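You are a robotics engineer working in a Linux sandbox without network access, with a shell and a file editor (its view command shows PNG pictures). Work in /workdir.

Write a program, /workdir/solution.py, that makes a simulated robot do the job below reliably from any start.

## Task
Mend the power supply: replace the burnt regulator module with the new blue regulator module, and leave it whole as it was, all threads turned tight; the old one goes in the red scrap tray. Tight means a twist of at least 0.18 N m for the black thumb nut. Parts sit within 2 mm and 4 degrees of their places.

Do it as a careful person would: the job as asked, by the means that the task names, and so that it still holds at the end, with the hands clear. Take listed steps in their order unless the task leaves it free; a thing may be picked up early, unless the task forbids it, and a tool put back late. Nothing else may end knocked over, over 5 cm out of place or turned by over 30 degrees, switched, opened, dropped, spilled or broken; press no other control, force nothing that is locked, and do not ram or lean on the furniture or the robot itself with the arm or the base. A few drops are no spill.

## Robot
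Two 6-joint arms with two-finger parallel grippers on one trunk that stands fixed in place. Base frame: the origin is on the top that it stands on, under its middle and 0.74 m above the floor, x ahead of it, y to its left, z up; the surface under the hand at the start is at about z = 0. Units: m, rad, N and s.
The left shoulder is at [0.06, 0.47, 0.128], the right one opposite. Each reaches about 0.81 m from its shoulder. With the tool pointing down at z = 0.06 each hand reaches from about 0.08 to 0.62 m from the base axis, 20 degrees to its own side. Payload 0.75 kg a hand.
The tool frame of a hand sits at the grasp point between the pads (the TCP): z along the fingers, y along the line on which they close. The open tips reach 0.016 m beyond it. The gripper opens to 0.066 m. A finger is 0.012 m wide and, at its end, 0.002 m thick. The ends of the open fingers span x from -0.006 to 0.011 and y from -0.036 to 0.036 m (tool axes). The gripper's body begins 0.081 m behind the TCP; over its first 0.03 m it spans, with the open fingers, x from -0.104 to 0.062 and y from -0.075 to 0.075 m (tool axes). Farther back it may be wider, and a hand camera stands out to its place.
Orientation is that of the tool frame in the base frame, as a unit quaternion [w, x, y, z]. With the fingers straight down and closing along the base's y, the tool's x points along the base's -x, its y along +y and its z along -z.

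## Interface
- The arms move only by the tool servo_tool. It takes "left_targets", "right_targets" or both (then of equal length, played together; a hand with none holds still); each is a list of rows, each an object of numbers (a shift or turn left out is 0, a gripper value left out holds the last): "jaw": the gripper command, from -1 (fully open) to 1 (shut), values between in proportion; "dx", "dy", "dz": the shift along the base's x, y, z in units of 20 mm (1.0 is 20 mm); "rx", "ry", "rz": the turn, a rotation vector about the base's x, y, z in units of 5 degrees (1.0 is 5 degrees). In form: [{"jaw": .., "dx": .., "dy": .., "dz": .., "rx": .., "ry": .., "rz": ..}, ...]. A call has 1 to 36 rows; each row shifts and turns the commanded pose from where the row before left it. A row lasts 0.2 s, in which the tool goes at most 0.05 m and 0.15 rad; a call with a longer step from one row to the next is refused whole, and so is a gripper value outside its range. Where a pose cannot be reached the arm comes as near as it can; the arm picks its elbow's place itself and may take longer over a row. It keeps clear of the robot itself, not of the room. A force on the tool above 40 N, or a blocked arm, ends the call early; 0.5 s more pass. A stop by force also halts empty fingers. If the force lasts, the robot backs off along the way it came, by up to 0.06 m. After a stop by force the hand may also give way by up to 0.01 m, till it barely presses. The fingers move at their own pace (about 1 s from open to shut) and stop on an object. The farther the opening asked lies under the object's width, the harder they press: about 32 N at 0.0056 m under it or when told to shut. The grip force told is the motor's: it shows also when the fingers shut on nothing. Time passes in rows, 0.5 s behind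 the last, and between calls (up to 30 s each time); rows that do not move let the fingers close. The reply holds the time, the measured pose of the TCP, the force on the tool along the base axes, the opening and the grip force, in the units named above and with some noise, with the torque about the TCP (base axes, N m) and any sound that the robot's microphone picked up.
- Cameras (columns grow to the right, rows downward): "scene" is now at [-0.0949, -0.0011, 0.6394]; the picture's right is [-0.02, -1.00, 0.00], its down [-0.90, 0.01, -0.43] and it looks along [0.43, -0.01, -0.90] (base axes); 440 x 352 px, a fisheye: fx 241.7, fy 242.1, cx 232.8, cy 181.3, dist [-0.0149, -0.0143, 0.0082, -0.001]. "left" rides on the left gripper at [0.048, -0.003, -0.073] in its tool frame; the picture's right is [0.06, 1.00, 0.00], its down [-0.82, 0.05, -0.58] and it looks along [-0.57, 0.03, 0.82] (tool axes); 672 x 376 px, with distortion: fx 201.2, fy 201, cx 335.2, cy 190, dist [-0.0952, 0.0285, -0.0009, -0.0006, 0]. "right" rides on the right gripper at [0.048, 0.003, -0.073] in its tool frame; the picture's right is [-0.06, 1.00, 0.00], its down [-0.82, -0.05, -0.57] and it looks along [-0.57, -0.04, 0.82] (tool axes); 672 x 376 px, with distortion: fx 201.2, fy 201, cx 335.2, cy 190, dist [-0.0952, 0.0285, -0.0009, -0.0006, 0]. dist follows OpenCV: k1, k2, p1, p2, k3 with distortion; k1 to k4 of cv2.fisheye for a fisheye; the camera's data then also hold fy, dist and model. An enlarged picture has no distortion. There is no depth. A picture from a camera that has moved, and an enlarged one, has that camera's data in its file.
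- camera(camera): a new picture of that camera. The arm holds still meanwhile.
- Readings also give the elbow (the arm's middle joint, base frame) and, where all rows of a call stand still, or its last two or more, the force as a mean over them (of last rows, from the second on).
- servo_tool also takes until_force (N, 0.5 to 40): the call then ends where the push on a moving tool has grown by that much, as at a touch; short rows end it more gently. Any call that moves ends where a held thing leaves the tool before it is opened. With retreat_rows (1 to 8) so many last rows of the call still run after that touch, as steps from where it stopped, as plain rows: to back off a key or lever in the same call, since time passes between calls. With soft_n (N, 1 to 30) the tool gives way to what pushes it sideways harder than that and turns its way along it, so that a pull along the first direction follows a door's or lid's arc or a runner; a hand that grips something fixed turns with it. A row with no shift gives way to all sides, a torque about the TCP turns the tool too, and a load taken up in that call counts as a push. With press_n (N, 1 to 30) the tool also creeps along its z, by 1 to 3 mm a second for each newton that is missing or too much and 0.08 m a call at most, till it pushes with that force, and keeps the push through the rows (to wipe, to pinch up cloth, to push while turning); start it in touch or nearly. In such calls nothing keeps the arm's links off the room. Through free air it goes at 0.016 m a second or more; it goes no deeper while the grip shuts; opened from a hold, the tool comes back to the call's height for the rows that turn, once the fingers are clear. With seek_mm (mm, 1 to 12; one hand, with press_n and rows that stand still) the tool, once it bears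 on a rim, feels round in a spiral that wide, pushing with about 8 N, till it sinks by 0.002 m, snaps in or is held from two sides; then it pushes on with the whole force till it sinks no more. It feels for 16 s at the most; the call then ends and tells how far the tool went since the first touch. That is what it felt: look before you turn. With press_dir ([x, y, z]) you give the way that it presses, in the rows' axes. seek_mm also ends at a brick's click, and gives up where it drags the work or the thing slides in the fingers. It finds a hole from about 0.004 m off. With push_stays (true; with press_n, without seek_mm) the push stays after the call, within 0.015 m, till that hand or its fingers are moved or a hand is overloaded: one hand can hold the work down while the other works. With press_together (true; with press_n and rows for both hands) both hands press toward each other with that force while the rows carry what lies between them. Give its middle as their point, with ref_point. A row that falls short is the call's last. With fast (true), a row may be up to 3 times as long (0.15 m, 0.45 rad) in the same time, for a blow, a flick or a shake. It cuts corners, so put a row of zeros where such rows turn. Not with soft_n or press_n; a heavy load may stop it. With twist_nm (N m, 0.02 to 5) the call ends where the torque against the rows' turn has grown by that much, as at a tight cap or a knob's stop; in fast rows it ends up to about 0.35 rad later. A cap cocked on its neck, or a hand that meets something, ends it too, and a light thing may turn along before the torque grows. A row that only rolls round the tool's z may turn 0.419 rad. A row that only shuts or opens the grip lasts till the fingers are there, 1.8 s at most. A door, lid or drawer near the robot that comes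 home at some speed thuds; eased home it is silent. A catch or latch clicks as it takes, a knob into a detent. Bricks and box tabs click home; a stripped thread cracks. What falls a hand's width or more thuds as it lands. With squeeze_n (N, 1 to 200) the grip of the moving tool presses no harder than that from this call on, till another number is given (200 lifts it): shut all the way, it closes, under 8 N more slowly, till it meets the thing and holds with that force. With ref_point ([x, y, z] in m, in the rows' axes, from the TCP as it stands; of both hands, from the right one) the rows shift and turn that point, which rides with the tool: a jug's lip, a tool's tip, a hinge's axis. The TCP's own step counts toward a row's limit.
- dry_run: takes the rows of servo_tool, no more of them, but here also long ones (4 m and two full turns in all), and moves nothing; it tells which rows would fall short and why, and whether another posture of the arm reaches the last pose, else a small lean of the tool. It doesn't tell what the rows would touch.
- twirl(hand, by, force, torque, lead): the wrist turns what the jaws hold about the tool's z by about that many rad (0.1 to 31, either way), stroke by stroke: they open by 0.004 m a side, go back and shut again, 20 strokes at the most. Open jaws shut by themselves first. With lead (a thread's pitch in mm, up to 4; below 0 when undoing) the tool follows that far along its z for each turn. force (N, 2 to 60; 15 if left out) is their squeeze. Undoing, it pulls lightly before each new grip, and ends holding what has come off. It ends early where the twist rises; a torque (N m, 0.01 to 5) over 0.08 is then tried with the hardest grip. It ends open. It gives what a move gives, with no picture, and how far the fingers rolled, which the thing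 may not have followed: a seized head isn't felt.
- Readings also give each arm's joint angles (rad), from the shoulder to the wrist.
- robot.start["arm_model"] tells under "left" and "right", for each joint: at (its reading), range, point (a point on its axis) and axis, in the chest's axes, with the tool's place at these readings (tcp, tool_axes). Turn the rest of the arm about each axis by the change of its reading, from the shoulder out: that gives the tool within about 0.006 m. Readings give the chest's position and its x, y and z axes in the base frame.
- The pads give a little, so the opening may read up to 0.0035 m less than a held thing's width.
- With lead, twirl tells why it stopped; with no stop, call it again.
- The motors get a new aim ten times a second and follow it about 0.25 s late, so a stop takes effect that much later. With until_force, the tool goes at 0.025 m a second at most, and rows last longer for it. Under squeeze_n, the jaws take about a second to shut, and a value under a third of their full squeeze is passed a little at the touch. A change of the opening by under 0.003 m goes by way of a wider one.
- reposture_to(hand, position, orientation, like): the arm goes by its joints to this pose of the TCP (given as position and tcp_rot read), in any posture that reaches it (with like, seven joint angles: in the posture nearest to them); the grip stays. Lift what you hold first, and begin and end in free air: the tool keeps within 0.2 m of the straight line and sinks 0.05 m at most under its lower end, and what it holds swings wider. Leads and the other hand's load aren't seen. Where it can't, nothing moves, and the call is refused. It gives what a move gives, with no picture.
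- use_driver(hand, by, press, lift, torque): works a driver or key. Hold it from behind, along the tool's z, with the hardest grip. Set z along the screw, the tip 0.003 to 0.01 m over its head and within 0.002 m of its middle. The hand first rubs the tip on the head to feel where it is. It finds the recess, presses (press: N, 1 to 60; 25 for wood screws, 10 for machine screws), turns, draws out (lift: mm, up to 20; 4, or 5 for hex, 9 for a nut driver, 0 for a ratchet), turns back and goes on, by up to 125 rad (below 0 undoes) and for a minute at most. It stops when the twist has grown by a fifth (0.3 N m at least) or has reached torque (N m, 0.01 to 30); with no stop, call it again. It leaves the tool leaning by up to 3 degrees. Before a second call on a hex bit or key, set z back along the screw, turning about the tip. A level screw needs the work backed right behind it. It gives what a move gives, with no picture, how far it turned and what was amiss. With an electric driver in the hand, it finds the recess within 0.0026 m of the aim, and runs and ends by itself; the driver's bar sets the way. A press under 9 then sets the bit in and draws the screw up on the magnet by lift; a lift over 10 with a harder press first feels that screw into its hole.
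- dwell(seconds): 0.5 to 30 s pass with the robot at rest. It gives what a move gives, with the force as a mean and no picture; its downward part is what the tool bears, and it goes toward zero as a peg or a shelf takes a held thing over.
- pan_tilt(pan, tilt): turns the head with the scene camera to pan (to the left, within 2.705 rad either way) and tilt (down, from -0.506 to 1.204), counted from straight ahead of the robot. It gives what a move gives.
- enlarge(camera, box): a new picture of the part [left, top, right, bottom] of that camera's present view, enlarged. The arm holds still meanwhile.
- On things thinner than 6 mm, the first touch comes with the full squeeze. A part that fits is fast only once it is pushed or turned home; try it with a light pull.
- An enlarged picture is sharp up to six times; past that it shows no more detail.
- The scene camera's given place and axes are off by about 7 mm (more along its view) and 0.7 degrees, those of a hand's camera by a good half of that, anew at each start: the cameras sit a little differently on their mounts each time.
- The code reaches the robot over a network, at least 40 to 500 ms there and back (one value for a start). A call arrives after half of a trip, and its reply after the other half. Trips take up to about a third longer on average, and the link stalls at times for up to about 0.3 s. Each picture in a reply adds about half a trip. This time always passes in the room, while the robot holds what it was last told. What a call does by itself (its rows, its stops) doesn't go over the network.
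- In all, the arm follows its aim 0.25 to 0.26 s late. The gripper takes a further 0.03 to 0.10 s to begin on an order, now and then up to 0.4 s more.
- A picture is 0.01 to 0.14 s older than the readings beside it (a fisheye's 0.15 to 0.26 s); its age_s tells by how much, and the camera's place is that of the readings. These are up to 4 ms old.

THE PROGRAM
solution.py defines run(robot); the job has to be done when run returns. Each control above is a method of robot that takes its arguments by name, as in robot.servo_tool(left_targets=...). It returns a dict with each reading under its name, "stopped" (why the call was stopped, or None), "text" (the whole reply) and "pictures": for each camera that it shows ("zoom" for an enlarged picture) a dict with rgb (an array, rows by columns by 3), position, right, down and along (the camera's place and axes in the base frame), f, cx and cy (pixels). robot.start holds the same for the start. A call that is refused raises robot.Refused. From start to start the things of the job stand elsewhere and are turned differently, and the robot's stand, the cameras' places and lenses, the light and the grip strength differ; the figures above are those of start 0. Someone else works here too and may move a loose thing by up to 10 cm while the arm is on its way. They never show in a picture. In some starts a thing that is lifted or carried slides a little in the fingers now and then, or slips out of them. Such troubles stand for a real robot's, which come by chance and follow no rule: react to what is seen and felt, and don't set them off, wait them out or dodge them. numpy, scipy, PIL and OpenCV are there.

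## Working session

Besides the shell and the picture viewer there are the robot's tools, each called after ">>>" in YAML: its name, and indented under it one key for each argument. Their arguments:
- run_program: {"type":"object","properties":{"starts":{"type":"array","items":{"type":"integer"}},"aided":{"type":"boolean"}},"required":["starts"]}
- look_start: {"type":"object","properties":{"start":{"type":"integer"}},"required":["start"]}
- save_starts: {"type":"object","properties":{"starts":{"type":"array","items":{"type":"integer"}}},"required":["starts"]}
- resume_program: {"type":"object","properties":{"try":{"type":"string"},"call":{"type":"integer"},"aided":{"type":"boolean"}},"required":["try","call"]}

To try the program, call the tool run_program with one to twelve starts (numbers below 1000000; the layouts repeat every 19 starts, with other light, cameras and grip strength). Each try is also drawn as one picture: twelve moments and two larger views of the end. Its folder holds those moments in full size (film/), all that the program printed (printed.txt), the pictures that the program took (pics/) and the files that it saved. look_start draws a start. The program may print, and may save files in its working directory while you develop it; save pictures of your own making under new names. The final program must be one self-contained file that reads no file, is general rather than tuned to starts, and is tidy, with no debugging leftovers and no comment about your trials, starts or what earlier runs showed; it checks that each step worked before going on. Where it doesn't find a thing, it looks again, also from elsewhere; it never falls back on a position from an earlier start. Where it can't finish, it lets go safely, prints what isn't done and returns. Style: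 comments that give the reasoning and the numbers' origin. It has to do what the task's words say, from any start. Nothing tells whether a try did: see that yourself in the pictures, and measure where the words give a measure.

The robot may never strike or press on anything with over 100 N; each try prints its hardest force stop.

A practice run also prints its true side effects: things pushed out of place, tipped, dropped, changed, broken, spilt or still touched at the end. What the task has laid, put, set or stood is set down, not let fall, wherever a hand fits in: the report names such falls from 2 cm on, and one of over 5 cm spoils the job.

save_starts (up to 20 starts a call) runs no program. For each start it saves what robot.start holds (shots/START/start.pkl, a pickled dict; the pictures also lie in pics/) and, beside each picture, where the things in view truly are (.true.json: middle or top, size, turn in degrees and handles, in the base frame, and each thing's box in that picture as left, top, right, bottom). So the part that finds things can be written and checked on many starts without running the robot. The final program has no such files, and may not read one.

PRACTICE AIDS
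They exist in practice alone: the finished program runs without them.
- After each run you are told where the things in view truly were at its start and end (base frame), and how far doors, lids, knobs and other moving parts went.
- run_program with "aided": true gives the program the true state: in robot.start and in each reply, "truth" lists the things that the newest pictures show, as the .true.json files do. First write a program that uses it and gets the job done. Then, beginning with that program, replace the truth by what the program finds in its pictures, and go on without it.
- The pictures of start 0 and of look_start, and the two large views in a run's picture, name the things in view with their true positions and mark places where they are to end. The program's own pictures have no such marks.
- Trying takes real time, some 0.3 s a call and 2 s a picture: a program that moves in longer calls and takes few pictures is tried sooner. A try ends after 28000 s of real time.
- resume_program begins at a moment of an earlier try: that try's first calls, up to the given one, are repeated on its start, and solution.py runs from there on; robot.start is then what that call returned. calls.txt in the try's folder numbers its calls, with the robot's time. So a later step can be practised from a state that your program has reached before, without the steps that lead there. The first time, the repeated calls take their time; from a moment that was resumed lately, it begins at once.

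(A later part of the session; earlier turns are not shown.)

View /workdir/v/m.png

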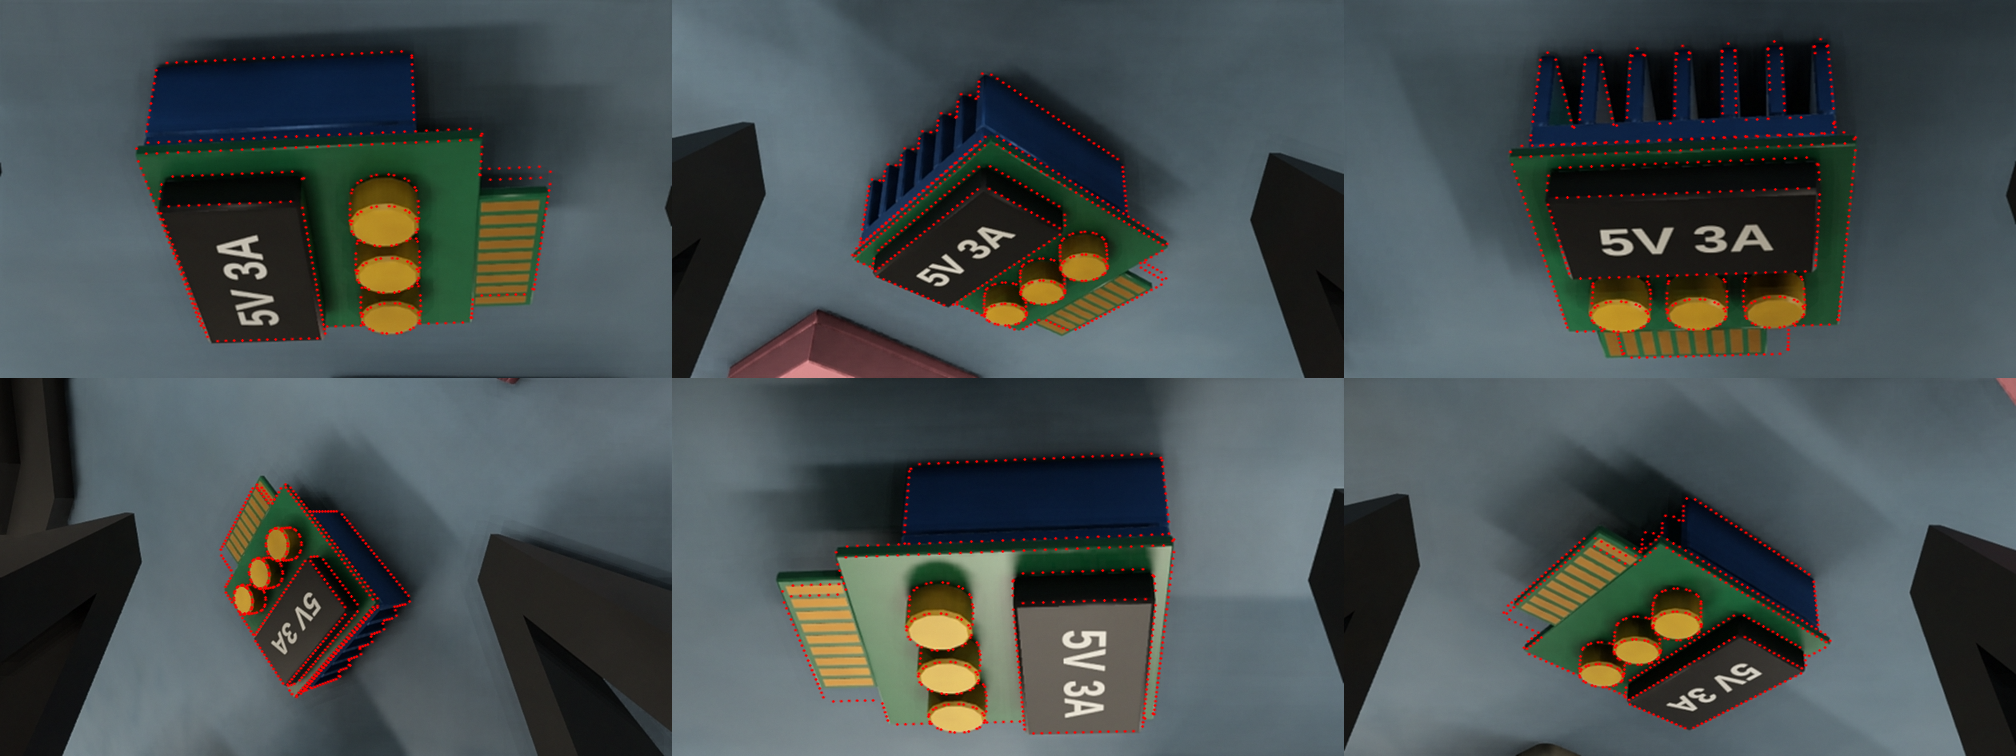

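```bash
cd /workdir && ls && wc -l src/* && cat build.sh
```

```text
build.sh
data
dev.py
layouts.py
mont.py
pics
plot.py
runs
shots
solution.py
src
start0
t1.py
t10.py
t11.py
t2.py
t3.py
t4.py
t5.py
t6.py
t7.py
t8.py
t9.py
v
  126 src/a_geometry.py
  253 src/b_vision.py
   35 src/c_parts.py
  263 src/d_arm.py
   19 src/e1.py
   23 src/e2.py
   11 src/e3.py
   81 src/x_base.py
   52 src/x_cal.py
   29 src/x_dbg.py
   23 src/x_e10.py
   18 src/x_e11.py
    9 src/x_e12.py
   39 src/x_e4.py
   18 src/x_e5.py
   29 src/x_e6.py
   23 src/x_e7.py
   36 src/x_e8.py
   53 src/x_e9.py
   75 src/x_fit.py
   14 src/x_view.py
 1229 total
#!/bin/bash
cd /workdir; cat src/[a-w]_*.py "$@" > solution.py; python3 -c "import ast;ast.parse(open('solution.py').read())"
```

```bash
cd /workdir && cat src/a_geometry.py src/b_vision.py
```

```text
import itertools

import cv2
import numpy as np
from scipy.optimize import least_squares
from scipy.spatial.transform import Rotation

MM = 1e-3
DEG = np.pi / 180


class Trouble(Exception):
    """A step that could not be done or confirmed."""


# ---------------------------------------------------------------- geometry

def turn(vector):
    return cv2.Rodrigues(np.asarray(vector, float))[0]


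def turn_vector(frame):
    return Rotation.from_matrix(frame[:3, :3]).as_rotvec()


def frame(position=(0, 0, 0), axes=np.eye(3)):
    result = np.eye(4)
    result[:3, :3], result[:3, 3] = axes, position
    return result


def shift(x=0.0, y=0.0, z=0.0):
    return frame((x, y, z))


def spin(x=0.0, y=0.0, z=0.0):
    return frame(axes=turn((x, y, z)))


def nudge(six):
    return frame(six[:3], turn(six[3:]))


def inverse(pose):
    return frame(-pose[:3, :3].T @ pose[:3, 3], pose[:3, :3].T)


def place(pose, points):
    return np.asarray(points, float) @ pose[:3, :3].T + pose[:3, 3]


def gap(start, end):
    """Shift and turn from one pose to another, in the base's axes."""
    return np.r_[end[:3, 3] - start[:3, 3], turn_vector(end[:3, :3] @ start[:3, :3].T)]


def between(start, end, part):
    step = gap(start, end) * part
    return frame(start[:3, 3] + step[:3], turn(step[3:]) @ start[:3, :3])


def heading(pose):
    return np.arctan2(pose[1, 0], pose[0, 0])


def standing(x, y, yaw, z=0.0):
    return shift(x, y, z) @ spin(z=yaw)


def square(columns):
    """The rotation nearest to three axes that were rounded."""
    u, _, v = np.linalg.svd(np.array(columns, float).T)
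    return u @ v


def unit(vector):
    return vector / (np.linalg.norm(vector, axis=-1, keepdims=True) + 1e-12)


def norm(vector):
    return np.linalg.norm(vector, axis=-1)


DOWN = spin(y=np.pi)  # fingers straight down, closing along y


class Chain:
    """The six moving joints of an arm, from robot.start["arm_model"]."""

    MOVING = [0, 1, 3, 4, 5, 6]

    def __init__(self, model, chest):
        self.at = np.array(model["at"])[self.MOVING]
        self.low, self.high = np.array(model["range"])[self.MOVING].T
        self.points = place(chest, np.array(model["point"])[self.MOVING])
        self.axes = unit(np.array(model["axis"])[self.MOVING] @ chest[:3, :3].T)
        self.tool = chest @ frame(model["tcp"], square(model["tool_axes"]))

    def links(self, joints):
        """The tool's pose and every joint's point and axis."""
        axes, offset, points, ways = np.eye(3), np.zeros(3), [], []
        for point, axis, angle in zip(self.points, self.axes, joints - self.at):
            points.append(axes @ point + offset)
            ways.append(axes @ axis)
            axes = axes @ turn(axis * angle)
            offset = points[-1] - axes @ point
        return frame(offset, axes) @ self.tool, np.array(points), np.array(ways)

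    def pose(self, joints):
        return self.links(joints)[0]

    def jacobian(self, joints):
        pose, points, ways = self.links(joints)
        return pose, np.vstack([np.cross(ways, pose[:3, 3] - points).T, ways.T])

    def solve(self, goal, joints):
        """Joint angles for a pose, by Newton steps from a posture; None if there are none."""
        for _ in range(30):
            pose, jacobian = self.jacobian(joints)
            error = gap(pose, goal)
            if np.abs(error).max() < 1e-6:
                return joints
            step = np.linalg.solve(jacobian.T @ jacobian + 1e-7 * np.eye(6), jacobian.T @ error)
            joints = joints + step * min(1.0, 0.5 / np.abs(step).max())
        return None


# ---------------------------------------------------------------- pictures

def camera_pose(picture):
    return frame(picture["position"], square([picture[k] for k in ("right", "down", "along")]))


def tone(rgb):
    """Log colours: a step in them does not depend on how bright the light is."""
    return np.log(rgb.astype(np.float32) + 12)


class View:
    """An enlarged (so undistorted) picture and the pose of its camera."""

    def __init__(self, picture, pose, tool=None, joints=None, opening=None):
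        self.rgb, self.f = picture["rgb"], picture["f"]
        self.centre = np.array([picture["cx"], picture["cy"]])
        self.pose, self.tool, self.joints, self.opening = pose, tool, joints, opening
        self.eye = pose[:3, 3]

    def project(self, points):
        local = (np.asarray(points) - self.eye) @ self.pose[:3, :3]
        return self.f * local[..., :2] / np.maximum(local[..., 2:], 1e-3) + self.centre

    def shows(self, pixels):
        return ((pixels > 3) & (pixels < np.array(self.rgb.shape[1::-1]) - 4)).all(-1)

    def on_level(self, pixel, z):
        """Where the ray through a pixel meets the level z."""
        ray = self.pose[:3, :3] @ np.r_[(pixel - self.centre) / self.f, 1]
        return self.eye + ray * (z - self.eye[2]) / ray[2]

    def flatten(self, plane, half, cell, image=None):
        """The picture as it lies on the x-y plane of a frame: columns along x, rows along y."""
        x, y = np.meshgrid(*(np.arange(-round(h / cell), round(h / cell) + 1) * cell for h in half))
        pixels = self.project(place(plane, np.dstack([x, y, 0 * x]))).astype(np.float32)
        image = self.rgb if image is None else image
        blur = 0.4 * cell * self.f / norm(plane[:3, 3] - self.eye)
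        if blur > 0.5:
            image = cv2.GaussianBlur(image, (0, 0), blur)
        return cv2.remap(image, pixels[..., 0], pixels[..., 1], cv2.INTER_LINEAR)


# A model of a thing's edges is an array with a row for each sample: its point, the edge's
# direction, the direction to the inner side, and the step in log colour towards that side
# (zeros: any step).
DARKER, LIGHTER, ANY = (-1, -1, -1), (1, 1, 1), (0, 0, 0)


def edge(start, end, inward, step=ANY, spacing=2 * MM):
    start, end = np.array(start, float), np.array(end, float)
    length = norm(end - start)
    count = max(1, round(length / spacing))
    trim = min(0.6 * MM / length, 0.2)  # corners are blurred
    parts = trim + (1 - 2 * trim) * (np.arange(count) + 0.5) / count
    rest = np.tile([*unit(end - start), *inward, *step], (count, 1))
    return np.c_[start + parts[:, None] * (end - start), rest]


def outline(corners, step=ANY, spacing=2 * MM):
    corners = np.array(corners, float)
    middle = corners.mean(0)
    return np.vstack([edge(a, b, unit(middle - (a + b) / 2), step, spacing)
                      for a, b in zip(corners, np.roll(corners, -1, 0))])


def rectangle(x0, x1, y0, y1, z):
    return np.array([[x0, y0, z], [x1, y0, z], [x1, y1, z], [x0, y1, z]])


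def ring(centre, radius, step=ANY, count=24):
    angles = np.arange(count) * 2 * np.pi / count
    out = np.c_[np.cos(angles), np.sin(angles), 0 * angles]
    return np.c_[centre + radius * out, np.cross([0, 0, 1], out), -out, np.tile(step, (count, 1))]


def moved(pose, edges):
    axes = pose[:3, :3].T
    return np.c_[place(pose, edges[:, :3]), edges[:, 3:6] @ axes, edges[:, 6:9] @ axes, edges[:, 9:]]


TABLE = (92, 112, 128)  # the mat's colour; the other colours are given as they look beside it


def prism(polygon, low, high, colour, axis=2):
    """A convex part: a polygon drawn out along an axis (all in mm)."""
    return [np.insert(np.array(polygon, float), axis, level, 1) * MM for level in (low, high)] + [colour]


def box(x0, x1, y0, y1, z0, z1, colour):
    return prism([(x0, y0), (x1, y0), (x1, y1), (x0, y1)], z0, z1, colour)


def rod(a, b, radius, low, high, colour, sides=16, axis=2):
    angles = np.arange(sides) * 2 * np.pi / sides
    return prism(np.c_[a + radius * np.sin(angles), b + radius * np.cos(angles)], low, high, colour, axis)


class Solid:
    """A thing's shape and colours, as convex parts that rays can be cast at."""

    def __init__(self, *parts, spacing=2.3 * MM):
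        planes, colours, samples, self.firsts = [], [], [], []
        for bottom, top, colour in parts:
            middle = (bottom.mean(0) + top.mean(0)) / 2
            sides = list(zip(bottom, np.roll(bottom, -1, 0), top, np.roll(top, -1, 0)))
            self.firsts.append(len(planes))
            for a, b, c, *_ in [bottom, top] + sides:
                normal = unit(np.cross(b - a, c - a) * 1e6)
                normal *= np.sign(normal @ (a - middle))
                planes.append([*normal, normal @ a])
                colours.append(colour)
            for a, b, c, d in sides:
                samples += [edge(*ends, (0, 0, 0), spacing=spacing)[:, :6] for ends in ((a, b), (c, d), (a, c))
                            if norm(ends[0] - ends[1]) > 0.5 * MM]
        self.parts, self.planes, self.colours = parts, np.array(planes, np.float32), np.array(colours, float)
        self.samples = np.vstack(samples)
        self.corners = np.vstack([np.vstack(part[:2]) for part in parts])
        self.middle = (self.corners.min(0) + self.corners.max(0)) / 2

    def cast(self, pose, eye, rays):
        """How far each ray (base frame) goes till it hits, and the colour there, lit from above."""
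        normals = self.planes[:, :3]
        slope = (rays @ pose[:3, :3]).astype(np.float32) @ normals.T + np.float32(1e-12)
        reach = (self.planes[:, 3] - normals @ place(inverse(pose), eye).astype(np.float32)) / slope
        entering = np.where(slope < 0, reach, -np.inf)
        near = np.maximum.reduceat(entering, self.firsts, 1)
        far = np.minimum.reduceat(np.where(slope > 0, reach, np.inf), self.firsts, 1)
        depth = np.where((near < far) & (near > 0), near, np.inf).min(1)
        face = (entering == depth[:, None]).argmax(1)
        light = 0.65 + 0.35 * np.maximum(normals[face] @ pose[2, :3], -0.5)
        return depth, np.where(np.isfinite(depth)[:, None], self.colours[face] * light[:, None], TABLE)

    def edges(self, view, pose, others=()):
        """The edges that show as a step of colour; others are (solid, pose) pairs near by."""
        points, along = place(pose, self.samples[:, :3]), self.samples[:, 3:] @ pose[:3, :3].T
        keep = np.flatnonzero(view.shows(view.project(points)) & ~behind_fingers(view, points))
        sight = points[keep] - view.eye
        distance, across = norm(sight), unit(np.cross(sight, along[keep]))
        step = across * np.maximum(0.2 * MM, 1.5 * distance / view.f)[:, None]
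        rays = unit(np.r_[sight + step, sight - step])
        depth, colour = self.cast(pose, view.eye, rays)
        for other, where in others:
            nearer, its_colour = other.cast(where, view.eye, rays)
            depth, colour = np.minimum(depth, nearer), np.where((nearer < depth)[:, None], its_colour, colour)
        change = np.subtract(*np.split(tone(colour), 2))
        shown = np.abs(np.minimum(*np.split(depth, 2)) - distance) < MM + 4 * norm(step)
        shown &= (norm(change) > 0.3) & (norm(np.cross(unit(sight), along[keep])) > 0.3)
        return np.c_[self.samples[keep], across @ pose[:3, :3], change][shown]


def find_steps(view, image, edges, reach):
    """Colour steps across each sample (given in the base frame), within reach pixels of it."""
    pixels = view.project(edges[:, :3])
    along = unit(view.project(edges[:, :3] + 1e-4 * edges[:, 3:6]) - pixels)
    across = np.c_[-along[:, 1], along[:, 0]]
    inward = view.project(edges[:, :3] + 1e-4 * edges[:, 6:9]) - pixels
    across *= np.where((inward * across).sum(1) < 0, -1, 1)[:, None]
    stride = max(1.0, reach / 10)
    count = int(np.ceil(reach / stride)) + 2
    offsets = np.arange(-count, count + 1) * stride
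    profile = 0
    for side in (-1.5, 0, 1.5):
        grid = pixels[:, None] + offsets[:, None] * across[:, None] + side * stride * along[:, None]
        grid = grid.astype(np.float32)
        profile += cv2.remap(image, grid[..., 0], grid[..., 1], cv2.INTER_LINEAR,
                             borderMode=cv2.BORDER_REPLICATE) / 3
    slope = profile[:, 2:] - profile[:, :-2]
    wanted = edges[:, 9:]
    score = np.where(wanted.any(1)[:, None], np.einsum("nkc,nc->nk", slope, unit(wanted)), norm(slope))
    before, at, after = score[:, :-2], score[:, 1:-1], score[:, 2:]
    peak = (at >= before) & (at > after) & (at > 0.04) & view.shows(pixels)[:, None]
    where = offsets[2:-2] + stride * 0.5 * (before - after) / np.minimum(before - 2 * at + after, -1e-6)
    return pixels, across, np.where(peak, where, 0), np.where(peak, np.minimum(at / 0.25, 1), 0)


class Fit:
    """A thing's pose, found by drawing its model's edges onto the colour steps in pictures.

    model(view, pose) gives the edges that should show. The search narrows through the given
    reaches (m); leeway (m and rad, in the thing's axes) ties the pose softly to the guess.
    """

    def __init__(self, views, guess, model, reaches, leeway=(0.02,) * 3 + (0.2,) * 3):
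        pose, tie = guess, np.diag(1 / np.square(leeway))
        for reach in reaches:
            found = []
            for view in views:
                edges = model(view, pose)
                if len(edges):
                    span = max(2.5, reach * view.f / norm(place(pose, edges[:, :3].mean(0)) - view.eye))
                    image = cv2.GaussianBlur(tone(view.rgb), (0, 0), max(0.7, span / 10))
                    found.append((view, edges, span, *find_steps(view, image, moved(pose, edges), span)))
            for narrowing in (1.5, 2.5, 4, 5):
                self.stiffness, pull = np.zeros((6, 6)), np.zeros(6)
                self.matched = self.expected = 0
                for view, edges, span, pixels, across, where, strength in found:
                    width = max(0.6, span / narrowing)
                    local = (place(pose, edges[:, :3]) - view.eye) @ view.pose[:3, :3]
                    now = view.f * local[:, :2] / local[:, 2:] + view.centre
                    misses = where - ((now - pixels) * across).sum(1)[:, None]
                    weights = strength / (1 + (misses / width) ** 2) ** 2
                    best = np.arange(len(edges)), weights.argmax(1)
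                    miss, weight = misses[best], weights[best]
                    slope = view.f / local[:, 2:] * np.c_[across, -(across * local[:, :2]).sum(1) / local[:, 2]]
                    slope = slope @ view.pose[:3, :3].T @ pose[:3, :3]
                    slope = np.c_[slope, np.cross(edges[:, :3], slope)] / width
                    self.stiffness += slope.T @ (slope * weight[:, None])
                    pull += slope.T @ (weight * miss) / width
                    self.matched += int(((np.abs(miss) < 1.6 * width) & (weight > 0.1)).sum())
                    self.expected += int(view.shows(pixels).sum())
                back = inverse(pose) @ guess
                pull += tie @ np.r_[back[:3, 3], turn_vector(back)]
                pose = pose @ nudge(np.linalg.solve(self.stiffness + tie, pull))
        self.pose, self.views = pose, views
        self.share = self.matched / max(self.expected, 1)


def finger_edges(opening):
    """The outline of both fingertips in the tool frame, as measured in the hand's pictures."""
    edges = []
    for side in (-1, 1):
        near, far, far_back, outer, outer_back = (
            (x * MM, side * (opening / 2 + y * MM), z * MM) for x, y, z in
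            ((8.4, 0, 16.4), (-1.4, -0.13, 16.1), (-8.9, 1.96, -5), (8.3, 1.5, 16.85), (12.7, 11.15, -5)))
        edges += [edge(near, far, (0, side, 0), DARKER, 0.8 * MM),
                  edge(far, far_back, (0, side, 0), DARKER, 1.5 * MM),
                  edge(near, outer, (0, 0, -1), DARKER, 0.5 * MM),
                  edge(outer, outer_back, (0, 0, -1), DARKER, 1.5 * MM)]
    return np.vstack(edges)


def finger_corners(opening, side):
    """Corners of a hull round one finger (mm), from its tip back to the gripper's body."""
    corners = [(x, y, 17) for x in (-2, 9) for y in (-0.3, 2)]
    corners += [(x, y, z) for z, xs, ys in ((-5, (-9.5, 13.5), (1, 12)), (-45, (-22, 22), (4, 32)))
                for x in xs for y in ys]
    return (np.array(corners) * MM + (0, opening / 2, 0)) * (1, side, 1)


def behind_fingers(view, points):
    """Which points (base frame) a finger hides, or nearly hides, from a hand's camera."""
    if view.tool is None:
        return np.zeros(len(points), bool)
    mask = np.zeros(view.rgb.shape[:2], np.uint8)
    for side in (-1, 1):
        corners = view.project(place(view.tool, finger_corners(view.opening, side)))
        cv2.fillConvexPoly(mask, cv2.convexHull(np.clip(corners, -9000, 9000).astype(np.int32)), 1)
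    mask = cv2.dilate(mask, np.ones((9, 9), np.uint8))
    column, row = np.clip(view.project(points), 0, np.array(mask.shape[::-1]) - 1).astype(int).T
    return mask[row, column] > 0
```

```bash
cd /workdir && cat src/c_parts.py src/d_arm.py
```

```text
# ---------------------------------------------------------------- the parts

# The supply's frame lies on the table under its middle, x along its length.
COVER_TOP = 73 * MM
STUD_X = 58 * MM
VENT_CENTRES = [(8 * MM * i, y) for i in range(-6, 7) for y in (-32 * MM, 32 * MM)]
VENTS = np.vstack([outline(rectangle(x - 2 * MM, x + 2 * MM, y - 10 * MM, y + 10 * MM, COVER_TOP), DARKER, 4 * MM)
                   for x, y in VENT_CENTRES])


def cover_edges(view, pose):
    return VENTS[~behind_fingers(view, place(pose, VENTS[:, :3]))]


def find_cover(view, guess):
    """The cover's pose by its two rows of vents, from a guess within 3 cm and 12 degrees."""
    pattern = np.zeros((91, 117), np.float32)
    for x, y in np.round(np.array(VENT_CENTRES) / MM).astype(int):
        pattern[35 + y:56 + y, 56 + x:61 + x] = 1
    best = (-1, None)
    for yaw in np.arange(-12, 13, 3) * DEG:
        plane = guess @ spin(z=yaw) @ shift(z=COVER_TOP)
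        grey = tone(view.flatten(plane, (0.1, 0.085), MM)).mean(2)
        dents = cv2.morphologyEx(grey, cv2.MORPH_BLACKHAT, np.ones((1, 9), np.uint8))
        dents = np.where(dents < 0.7, np.minimum(dents, 0.2), 0).astype(np.float32)
        _, score, _, (x, y) = cv2.minMaxLoc(cv2.matchTemplate(dents, pattern, cv2.TM_CCOEFF_NORMED))
        if score > best[0]:
            best = (score, plane @ shift((x - 42) * MM, (y - 40) * MM, -COVER_TOP))
    fit = Fit([view], best[1], cover_edges, (3 * MM, 2 * MM, MM))
    for _ in range(2):  # the pattern repeats, so try its neighbours too
        fit = max((Fit([view], fit.pose @ shift(k * 8 * MM), cover_edges, (MM, 0.5 * MM)) for k in (0, -1, 1)),
                  key=lambda f: 2 * f.matched - f.expected)
    return fit if fit.share > 0.85 and fit.matched > 120 else None


# ---------------------------------------------------------------- the arm

FULL_OPENING = 66 * MM
# Friction lets each joint rest anywhere in a band round its command: the measured half widths (rad).
BAND = np.array([2, 15, 6, 2, 3, 2]) * 1e-3
SAG = np.array([0, 0.045, 0.03, 0, 0, 0])
STILL = {"dx": 0.0}


class Arm:
    """One arm and its camera. Poses are true ones: the joints' zero errors are allowed for."""

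    def __init__(self, robot, side):
        start = robot.start
        self.robot, self.side = robot, side
        self.chain = Chain(start["arm_model"][side], frame(start["chest position"], square(start["chest axes"])))
        self.lens = start["pictures"][side]
        self.zero = np.zeros(6)
        self.note(start)
        self.told_mount = self.mount = inverse(self.chain.pose(self.reading)) @ camera_pose(self.lens)
        self.bias = np.zeros(6)
        self.forget_command()
        self.sightings = []

    def note(self, reply):
        """Take in a reply. The tool's pose is read more finely than the joints are."""
        self.reply = reply
        w, x, y, z = reply[self.side + "_tcp_rot"]
        pose = frame(reply[self.side + "_position"], Rotation.from_quat([x, y, z, w]).as_matrix())
        coarse = np.array(reply[self.side + "_joint angles"])[Chain.MOVING]
        fine = self.chain.solve(pose, coarse)
        self.reading = coarse if fine is None else fine
        self.opening = reply[self.side + "_gripper_width"]
        self.grip_force = reply[self.side + "_grasp_force"]
        self.force = np.array(reply[self.side + "_wrist_force"])
        self.torque = np.array(reply[self.side + "_wrist_torque"])
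        return reply

    @property
    def joints(self):
        return self.reading + self.zero

    @property
    def pose(self):
        return self.chain.pose(self.joints)

    def posture(self, pose, margin=0.04):
        """Elbow-up joint angles for a pose, or None if it is out of comfortable reach."""
        out = pose[:3, 3] - 0.2 * pose[:3, 2] - self.chain.points[1]
        if norm(out) > 0.598:  # the wrist, 0.2 m behind the TCP, gets 0.606 m from the shoulder
            return None
        waist = np.arctan2(out[1], out[0]) * self.chain.axes[0, 2]
        seed = np.array([waist, 0.2, 1.3, 0, 1.6, 0])
        seed[5] = turn_vector(inverse(self.chain.pose(seed)) @ pose)[2] * self.roll_sign
        joints = self.chain.solve(pose, seed)
        if joints is None:
            return None
        joints[5] = (joints[5] + np.pi) % (2 * np.pi) - np.pi
        reading = joints - self.zero
        inside = ((reading > self.chain.low + margin) & (reading < self.chain.high - margin)).all()
        return joints if inside and joints[4] > 0.3 else None

    # ---- moving

    def rows(self, commands):
        """servo_tool's rows for a series of joint commands."""
        rows, last = [], self.chain.pose(self.command)
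        for self.command in commands:
            pose = self.chain.pose(self.command)
            step = gap(last, pose)
            count = int(max(norm(step[:3]) / 0.048, norm(step[3:]) / 0.145)) + 1
            values = np.r_[step[:3] / 0.02, step[3:] / (5 * DEG)] / count
            rows += [dict(zip(("dx", "dy", "dz", "rx", "ry", "rz"), map(float, values))) for _ in range(count)]
            last = pose
        return rows

    def play(self, rows, **options):
        """Run rows; returns why they were stopped, or None."""
        for first in range(0, len(rows), 36):
            reply = self.note(self.robot.servo_tool(**{self.side + "_targets": rows[first:first + 36]}, **options))
            if reply["stopped"]:
                self.forget_command()
                return reply["stopped"]
        return None

    def forget_command(self):
        """After a stop the command lies about where the arm is."""
        self.command, self.way, self.anchored = self.reading, np.zeros(6), False

    def anchor(self):
        """Rows are steps from the last command; this move on the spot makes that command known."""
        self.command, self.way = self.reading + self.sag(self.joints) + self.bias, np.zeros(6)
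        pose = self.chain.pose(self.command)
        x, y, z, w = Rotation.from_matrix(pose[:3, :3]).as_quat().tolist()
        like = np.insert(self.command, 2, 0).tolist()
        self.note(self.robot.reposture_to(hand=self.side, position=pose[:3, 3].tolist(), orientation=[w, x, y, z], like=like))
        self.anchored = True

    def sag(self, joints):
        """What the commands need to carry the arm's own weight."""
        _, points, ways = self.chain.links(joints)
        return SAG * np.cross(ways, points[4] - points)[:, 2]

    def commands(self, path):
        """Commands that lead each joint by its sag and friction, so that it follows a joint path."""
        commands, turned_at = [], self.joints
        for joints in path:
            moving = np.abs(joints - turned_at) > 2e-3
            self.way = np.where(moving, np.sign(joints - turned_at), self.way)
            turned_at = np.where(moving, joints, turned_at)
            commands.append(joints - self.zero + self.sag(joints) + self.bias + self.way * BAND)
        return commands

    def follow(self, path, free=True, **options):
        """Follow a joint path. In free air, what the arm falls short by is allowed for from then on."""
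        before = self.joints
        stopped = self.play(self.rows(self.commands(path)) + [STILL], **options)
        if free and not stopped:
            self.bias += 0.7 * (path[-1] - self.joints) * ((np.abs(self.joints - before) > 3e-3) | (BAND < 0.01))
        return stopped

    def line(self, goal, stride=0.02, start=None):
        """The joint path of a straight move, in strides of that length (m) for each row."""
        joints = self.joints if start is None else start
        origin = self.chain.pose(joints)
        step = gap(origin, goal)
        count = int(max(norm(step[:3]) / stride, norm(step[3:]) / min(0.12, 8 * stride))) + 1
        path = []
        for k in range(1, count + 1):
            joints = self.chain.solve(between(origin, goal, k / count), joints)
            if joints is None:
                raise Trouble("a pose on the way is out of reach")
            path.append(joints)
        return path

    def swing(self, goal, start=None):
        """The joint path to a posture, straight in the joints and eased at both ends."""
        start = self.joints if start is None else start
        step = gap(self.chain.pose(start), self.chain.pose(goal))
        count = int(1.3 * max(norm(step[:3]) / 0.04, norm(step[3:]) / 0.14, np.abs(goal - start).max() / 0.14)) + 2
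        parts = np.arange(1, count + 1) / count
        parts = 0.5 * parts + 0.25 * (1 - np.cos(np.pi * parts))
        return [start + part * (goal - start) for part in parts]

    def move(self, goal, stride=0.02, **options):
        return self.follow(self.line(goal, stride), **options)

    def trim(self, goal, way=(0, 0, -1), within=0.3 * MM, tries=14):
        """Nudge the tool sideways onto the line through a pose near by. Returns what is left (m).

        The shoulder, whose friction is by far the greatest, stays where it is. Its command
        twitches inside its band, for the robot ignores steps under 1.5 mm.
        """
        way = unit(np.array(way, float))
        weights = np.zeros((6, 6))
        weights[:3, :3], weights[3:, 3:] = np.eye(3) - 0.85 * np.outer(way, way), 0.04 * np.eye(3)
        for attempt in range(tries + 1):
            pose, jacobian = self.chain.jacobian(self.joints)
            error = gap(pose, goal)
            error[:3] -= way * (error[:3] @ way)
            if attempt == tries or norm(error[:3]) < within * (1 + attempt / tries) and norm(error[3:]) < 0.7 * DEG:
                return norm(error[:3])
            step = np.insert(np.linalg.lstsq(weights @ np.delete(jacobian, 1, 1), weights @ error)[0], 1, 0)
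            turning = np.where(np.abs(step) > 7e-4, np.sign(step), self.way)
            command = self.command + 0.6 * step + 0.5 * (turning - self.way) * BAND
            self.bias += 0.3 * step
            self.way = turning
            twitch = np.array([0, -0.009 * (self.way[1] or 1), 0, 0, 0, 0])
            if self.play(self.rows([command + twitch, command]) + [STILL]):
                raise Trouble("the hand was stopped")

    def relax(self):
        """Rows that put the shoulder's command in the middle of its band, so that it does not creep."""
        rows = self.rows([self.command - self.way * BAND * (0, 1, 0, 0, 0, 0)])
        self.way = self.way * (1, 0, 1, 1, 1, 1)
        return rows

    def roll_rows(self, angle, stride=0.4):
        """Rows that turn the last joint alone, by an angle about the tool's z."""
        pose = self.chain.pose(self.command)
        count = int(abs(angle) / stride) + 1
        step = pose[:3, 2] * angle / count / (5 * DEG)
        self.command = self.command + np.r_[np.zeros(5), angle * self.roll_sign]
        self.way = np.r_[self.way[:5], np.sign(angle * self.roll_sign)]
        return [dict(zip(("rx", "ry", "rz"), map(float, step))) for _ in range(count)]

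    @property
    def roll_sign(self):
        return np.sign(self.chain.axes[5] @ self.chain.tool[:3, 2])

    def jaws(self, opening, **options):
        self.play([{"jaw": float(np.clip(1 - 2 * opening / FULL_OPENING, -1, 1))}], **options)
        return self.opening

    # ---- seeing

    def look(self, points=None, margin=0.01):
        """An enlarged picture that takes in some points and a margin (m) round them."""
        lens = self.lens
        size = np.array(lens["rgb"].shape[1::-1])
        low, high = np.zeros(2), size
        if points is not None:
            local = place(inverse(self.pose @ self.mount), points)
            matrix = np.array([[lens["f"], 0, lens["cx"]], [0, lens["fy"], lens["cy"]], [0, 0, 1]])
            pixels = cv2.projectPoints(local, np.zeros(3), np.zeros(3), matrix, np.array(lens["dist"], float))[0][:, 0]
            pad = margin * lens["f"] / local[:, 2].mean()
            half = np.maximum(np.ptp(pixels, axis=0) / 2 + pad, size / 12)  # sharp up to six times
            half = np.minimum(half, size / 2)
            middle = np.clip((pixels.min(0) + pixels.max(0)) / 2, half, size - half)
            low, high = middle - half, middle + half
        picture = self.robot.enlarge(camera=self.side, box=[int(v) for v in (*low, *high)])["pictures"]["zoom"]
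        reading = self.chain.solve(camera_pose(picture) @ inverse(self.told_mount), self.reading)
        if reading is not None:
            self.reading = reading
        return View(picture, self.pose @ self.mount, self.pose, self.reading, self.opening)

    # ---- calibrating

    def sight_fingers(self):
        """Find the camera's true place on the hand from the two fingertips."""
        edges = finger_edges(self.opening)
        view = self.look(place(self.pose, edges[:, :3]), 8 * MM)
        fit = Fit([view], view.tool, lambda *_: edges, np.array([7, 5, 3, 1.5, 0.6, 0.3]) * MM,
                  (5 * MM,) * 3 + (0.2 * DEG,) * 3)
        if fit.share > 0.75:
            self.sight(fit, None)
        return fit

    def sight(self, fit, name):
        """Keep a fit of a thing that stands on the table (or of the fingers) for calibrate."""
        spread = np.linalg.inv(fit.stiffness + np.eye(6)) + np.diag(np.square([0.15 * MM] * 3 + [0.08 * DEG] * 3))
        view = fit.views[0]
        self.sightings.append((name, view.joints, inverse(view.pose) @ fit.pose,
                               np.linalg.cholesky(np.linalg.inv(spread)).T))

    def calibrate(self):
        """Solve for the joints' zeros and the camera's mount; returns the poses of the things seen."""
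        starts = {name: self.chain.pose(joints + self.zero) @ self.mount @ seen
                  for name, joints, seen, _ in self.sightings if name}
        names = list(starts)

        def misses(x):
            mount = self.told_mount @ nudge(x[6:12])
            things = dict(zip(names, x[12:].reshape(-1, 3)))
            # Expected errors, from the robot's description: 2 degrees a joint, 4 mm and 0.4 degrees at the camera.
            result = [x[:6] / (2 * DEG), x[6:9] / (4 * MM), x[9:12] / (0.4 * DEG)]
            for name, joints, seen, weight in self.sightings:
                model = inverse(self.chain.pose(joints + x[:6])) @ standing(*things[name]) if name else np.eye(4)
                miss = inverse(mount @ seen) @ model
                result.append(weight @ np.r_[miss[:3, 3], turn_vector(miss)])
            return np.concatenate(result)

        error = inverse(self.told_mount) @ self.mount
        x = np.r_[self.zero, error[:3, 3], turn_vector(error),
                  np.ravel([(*starts[n][:2, 3], heading(starts[n])) for n in names])]
        x = least_squares(misses, x, x_scale=0.01, max_nfev=8).x
        solution = least_squares(misses, x, x_scale=0.01, loss="cauchy", f_scale=3, max_nfev=8)
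        x = solution.x
        self.zero, self.mount = x[:6], self.told_mount @ nudge(x[6:12])
        self.misfit = solution.fun[12:].reshape(-1, 6)
        return {name: standing(*values) for name, values in zip(names, x[12:].reshape(-1, 3))}
```

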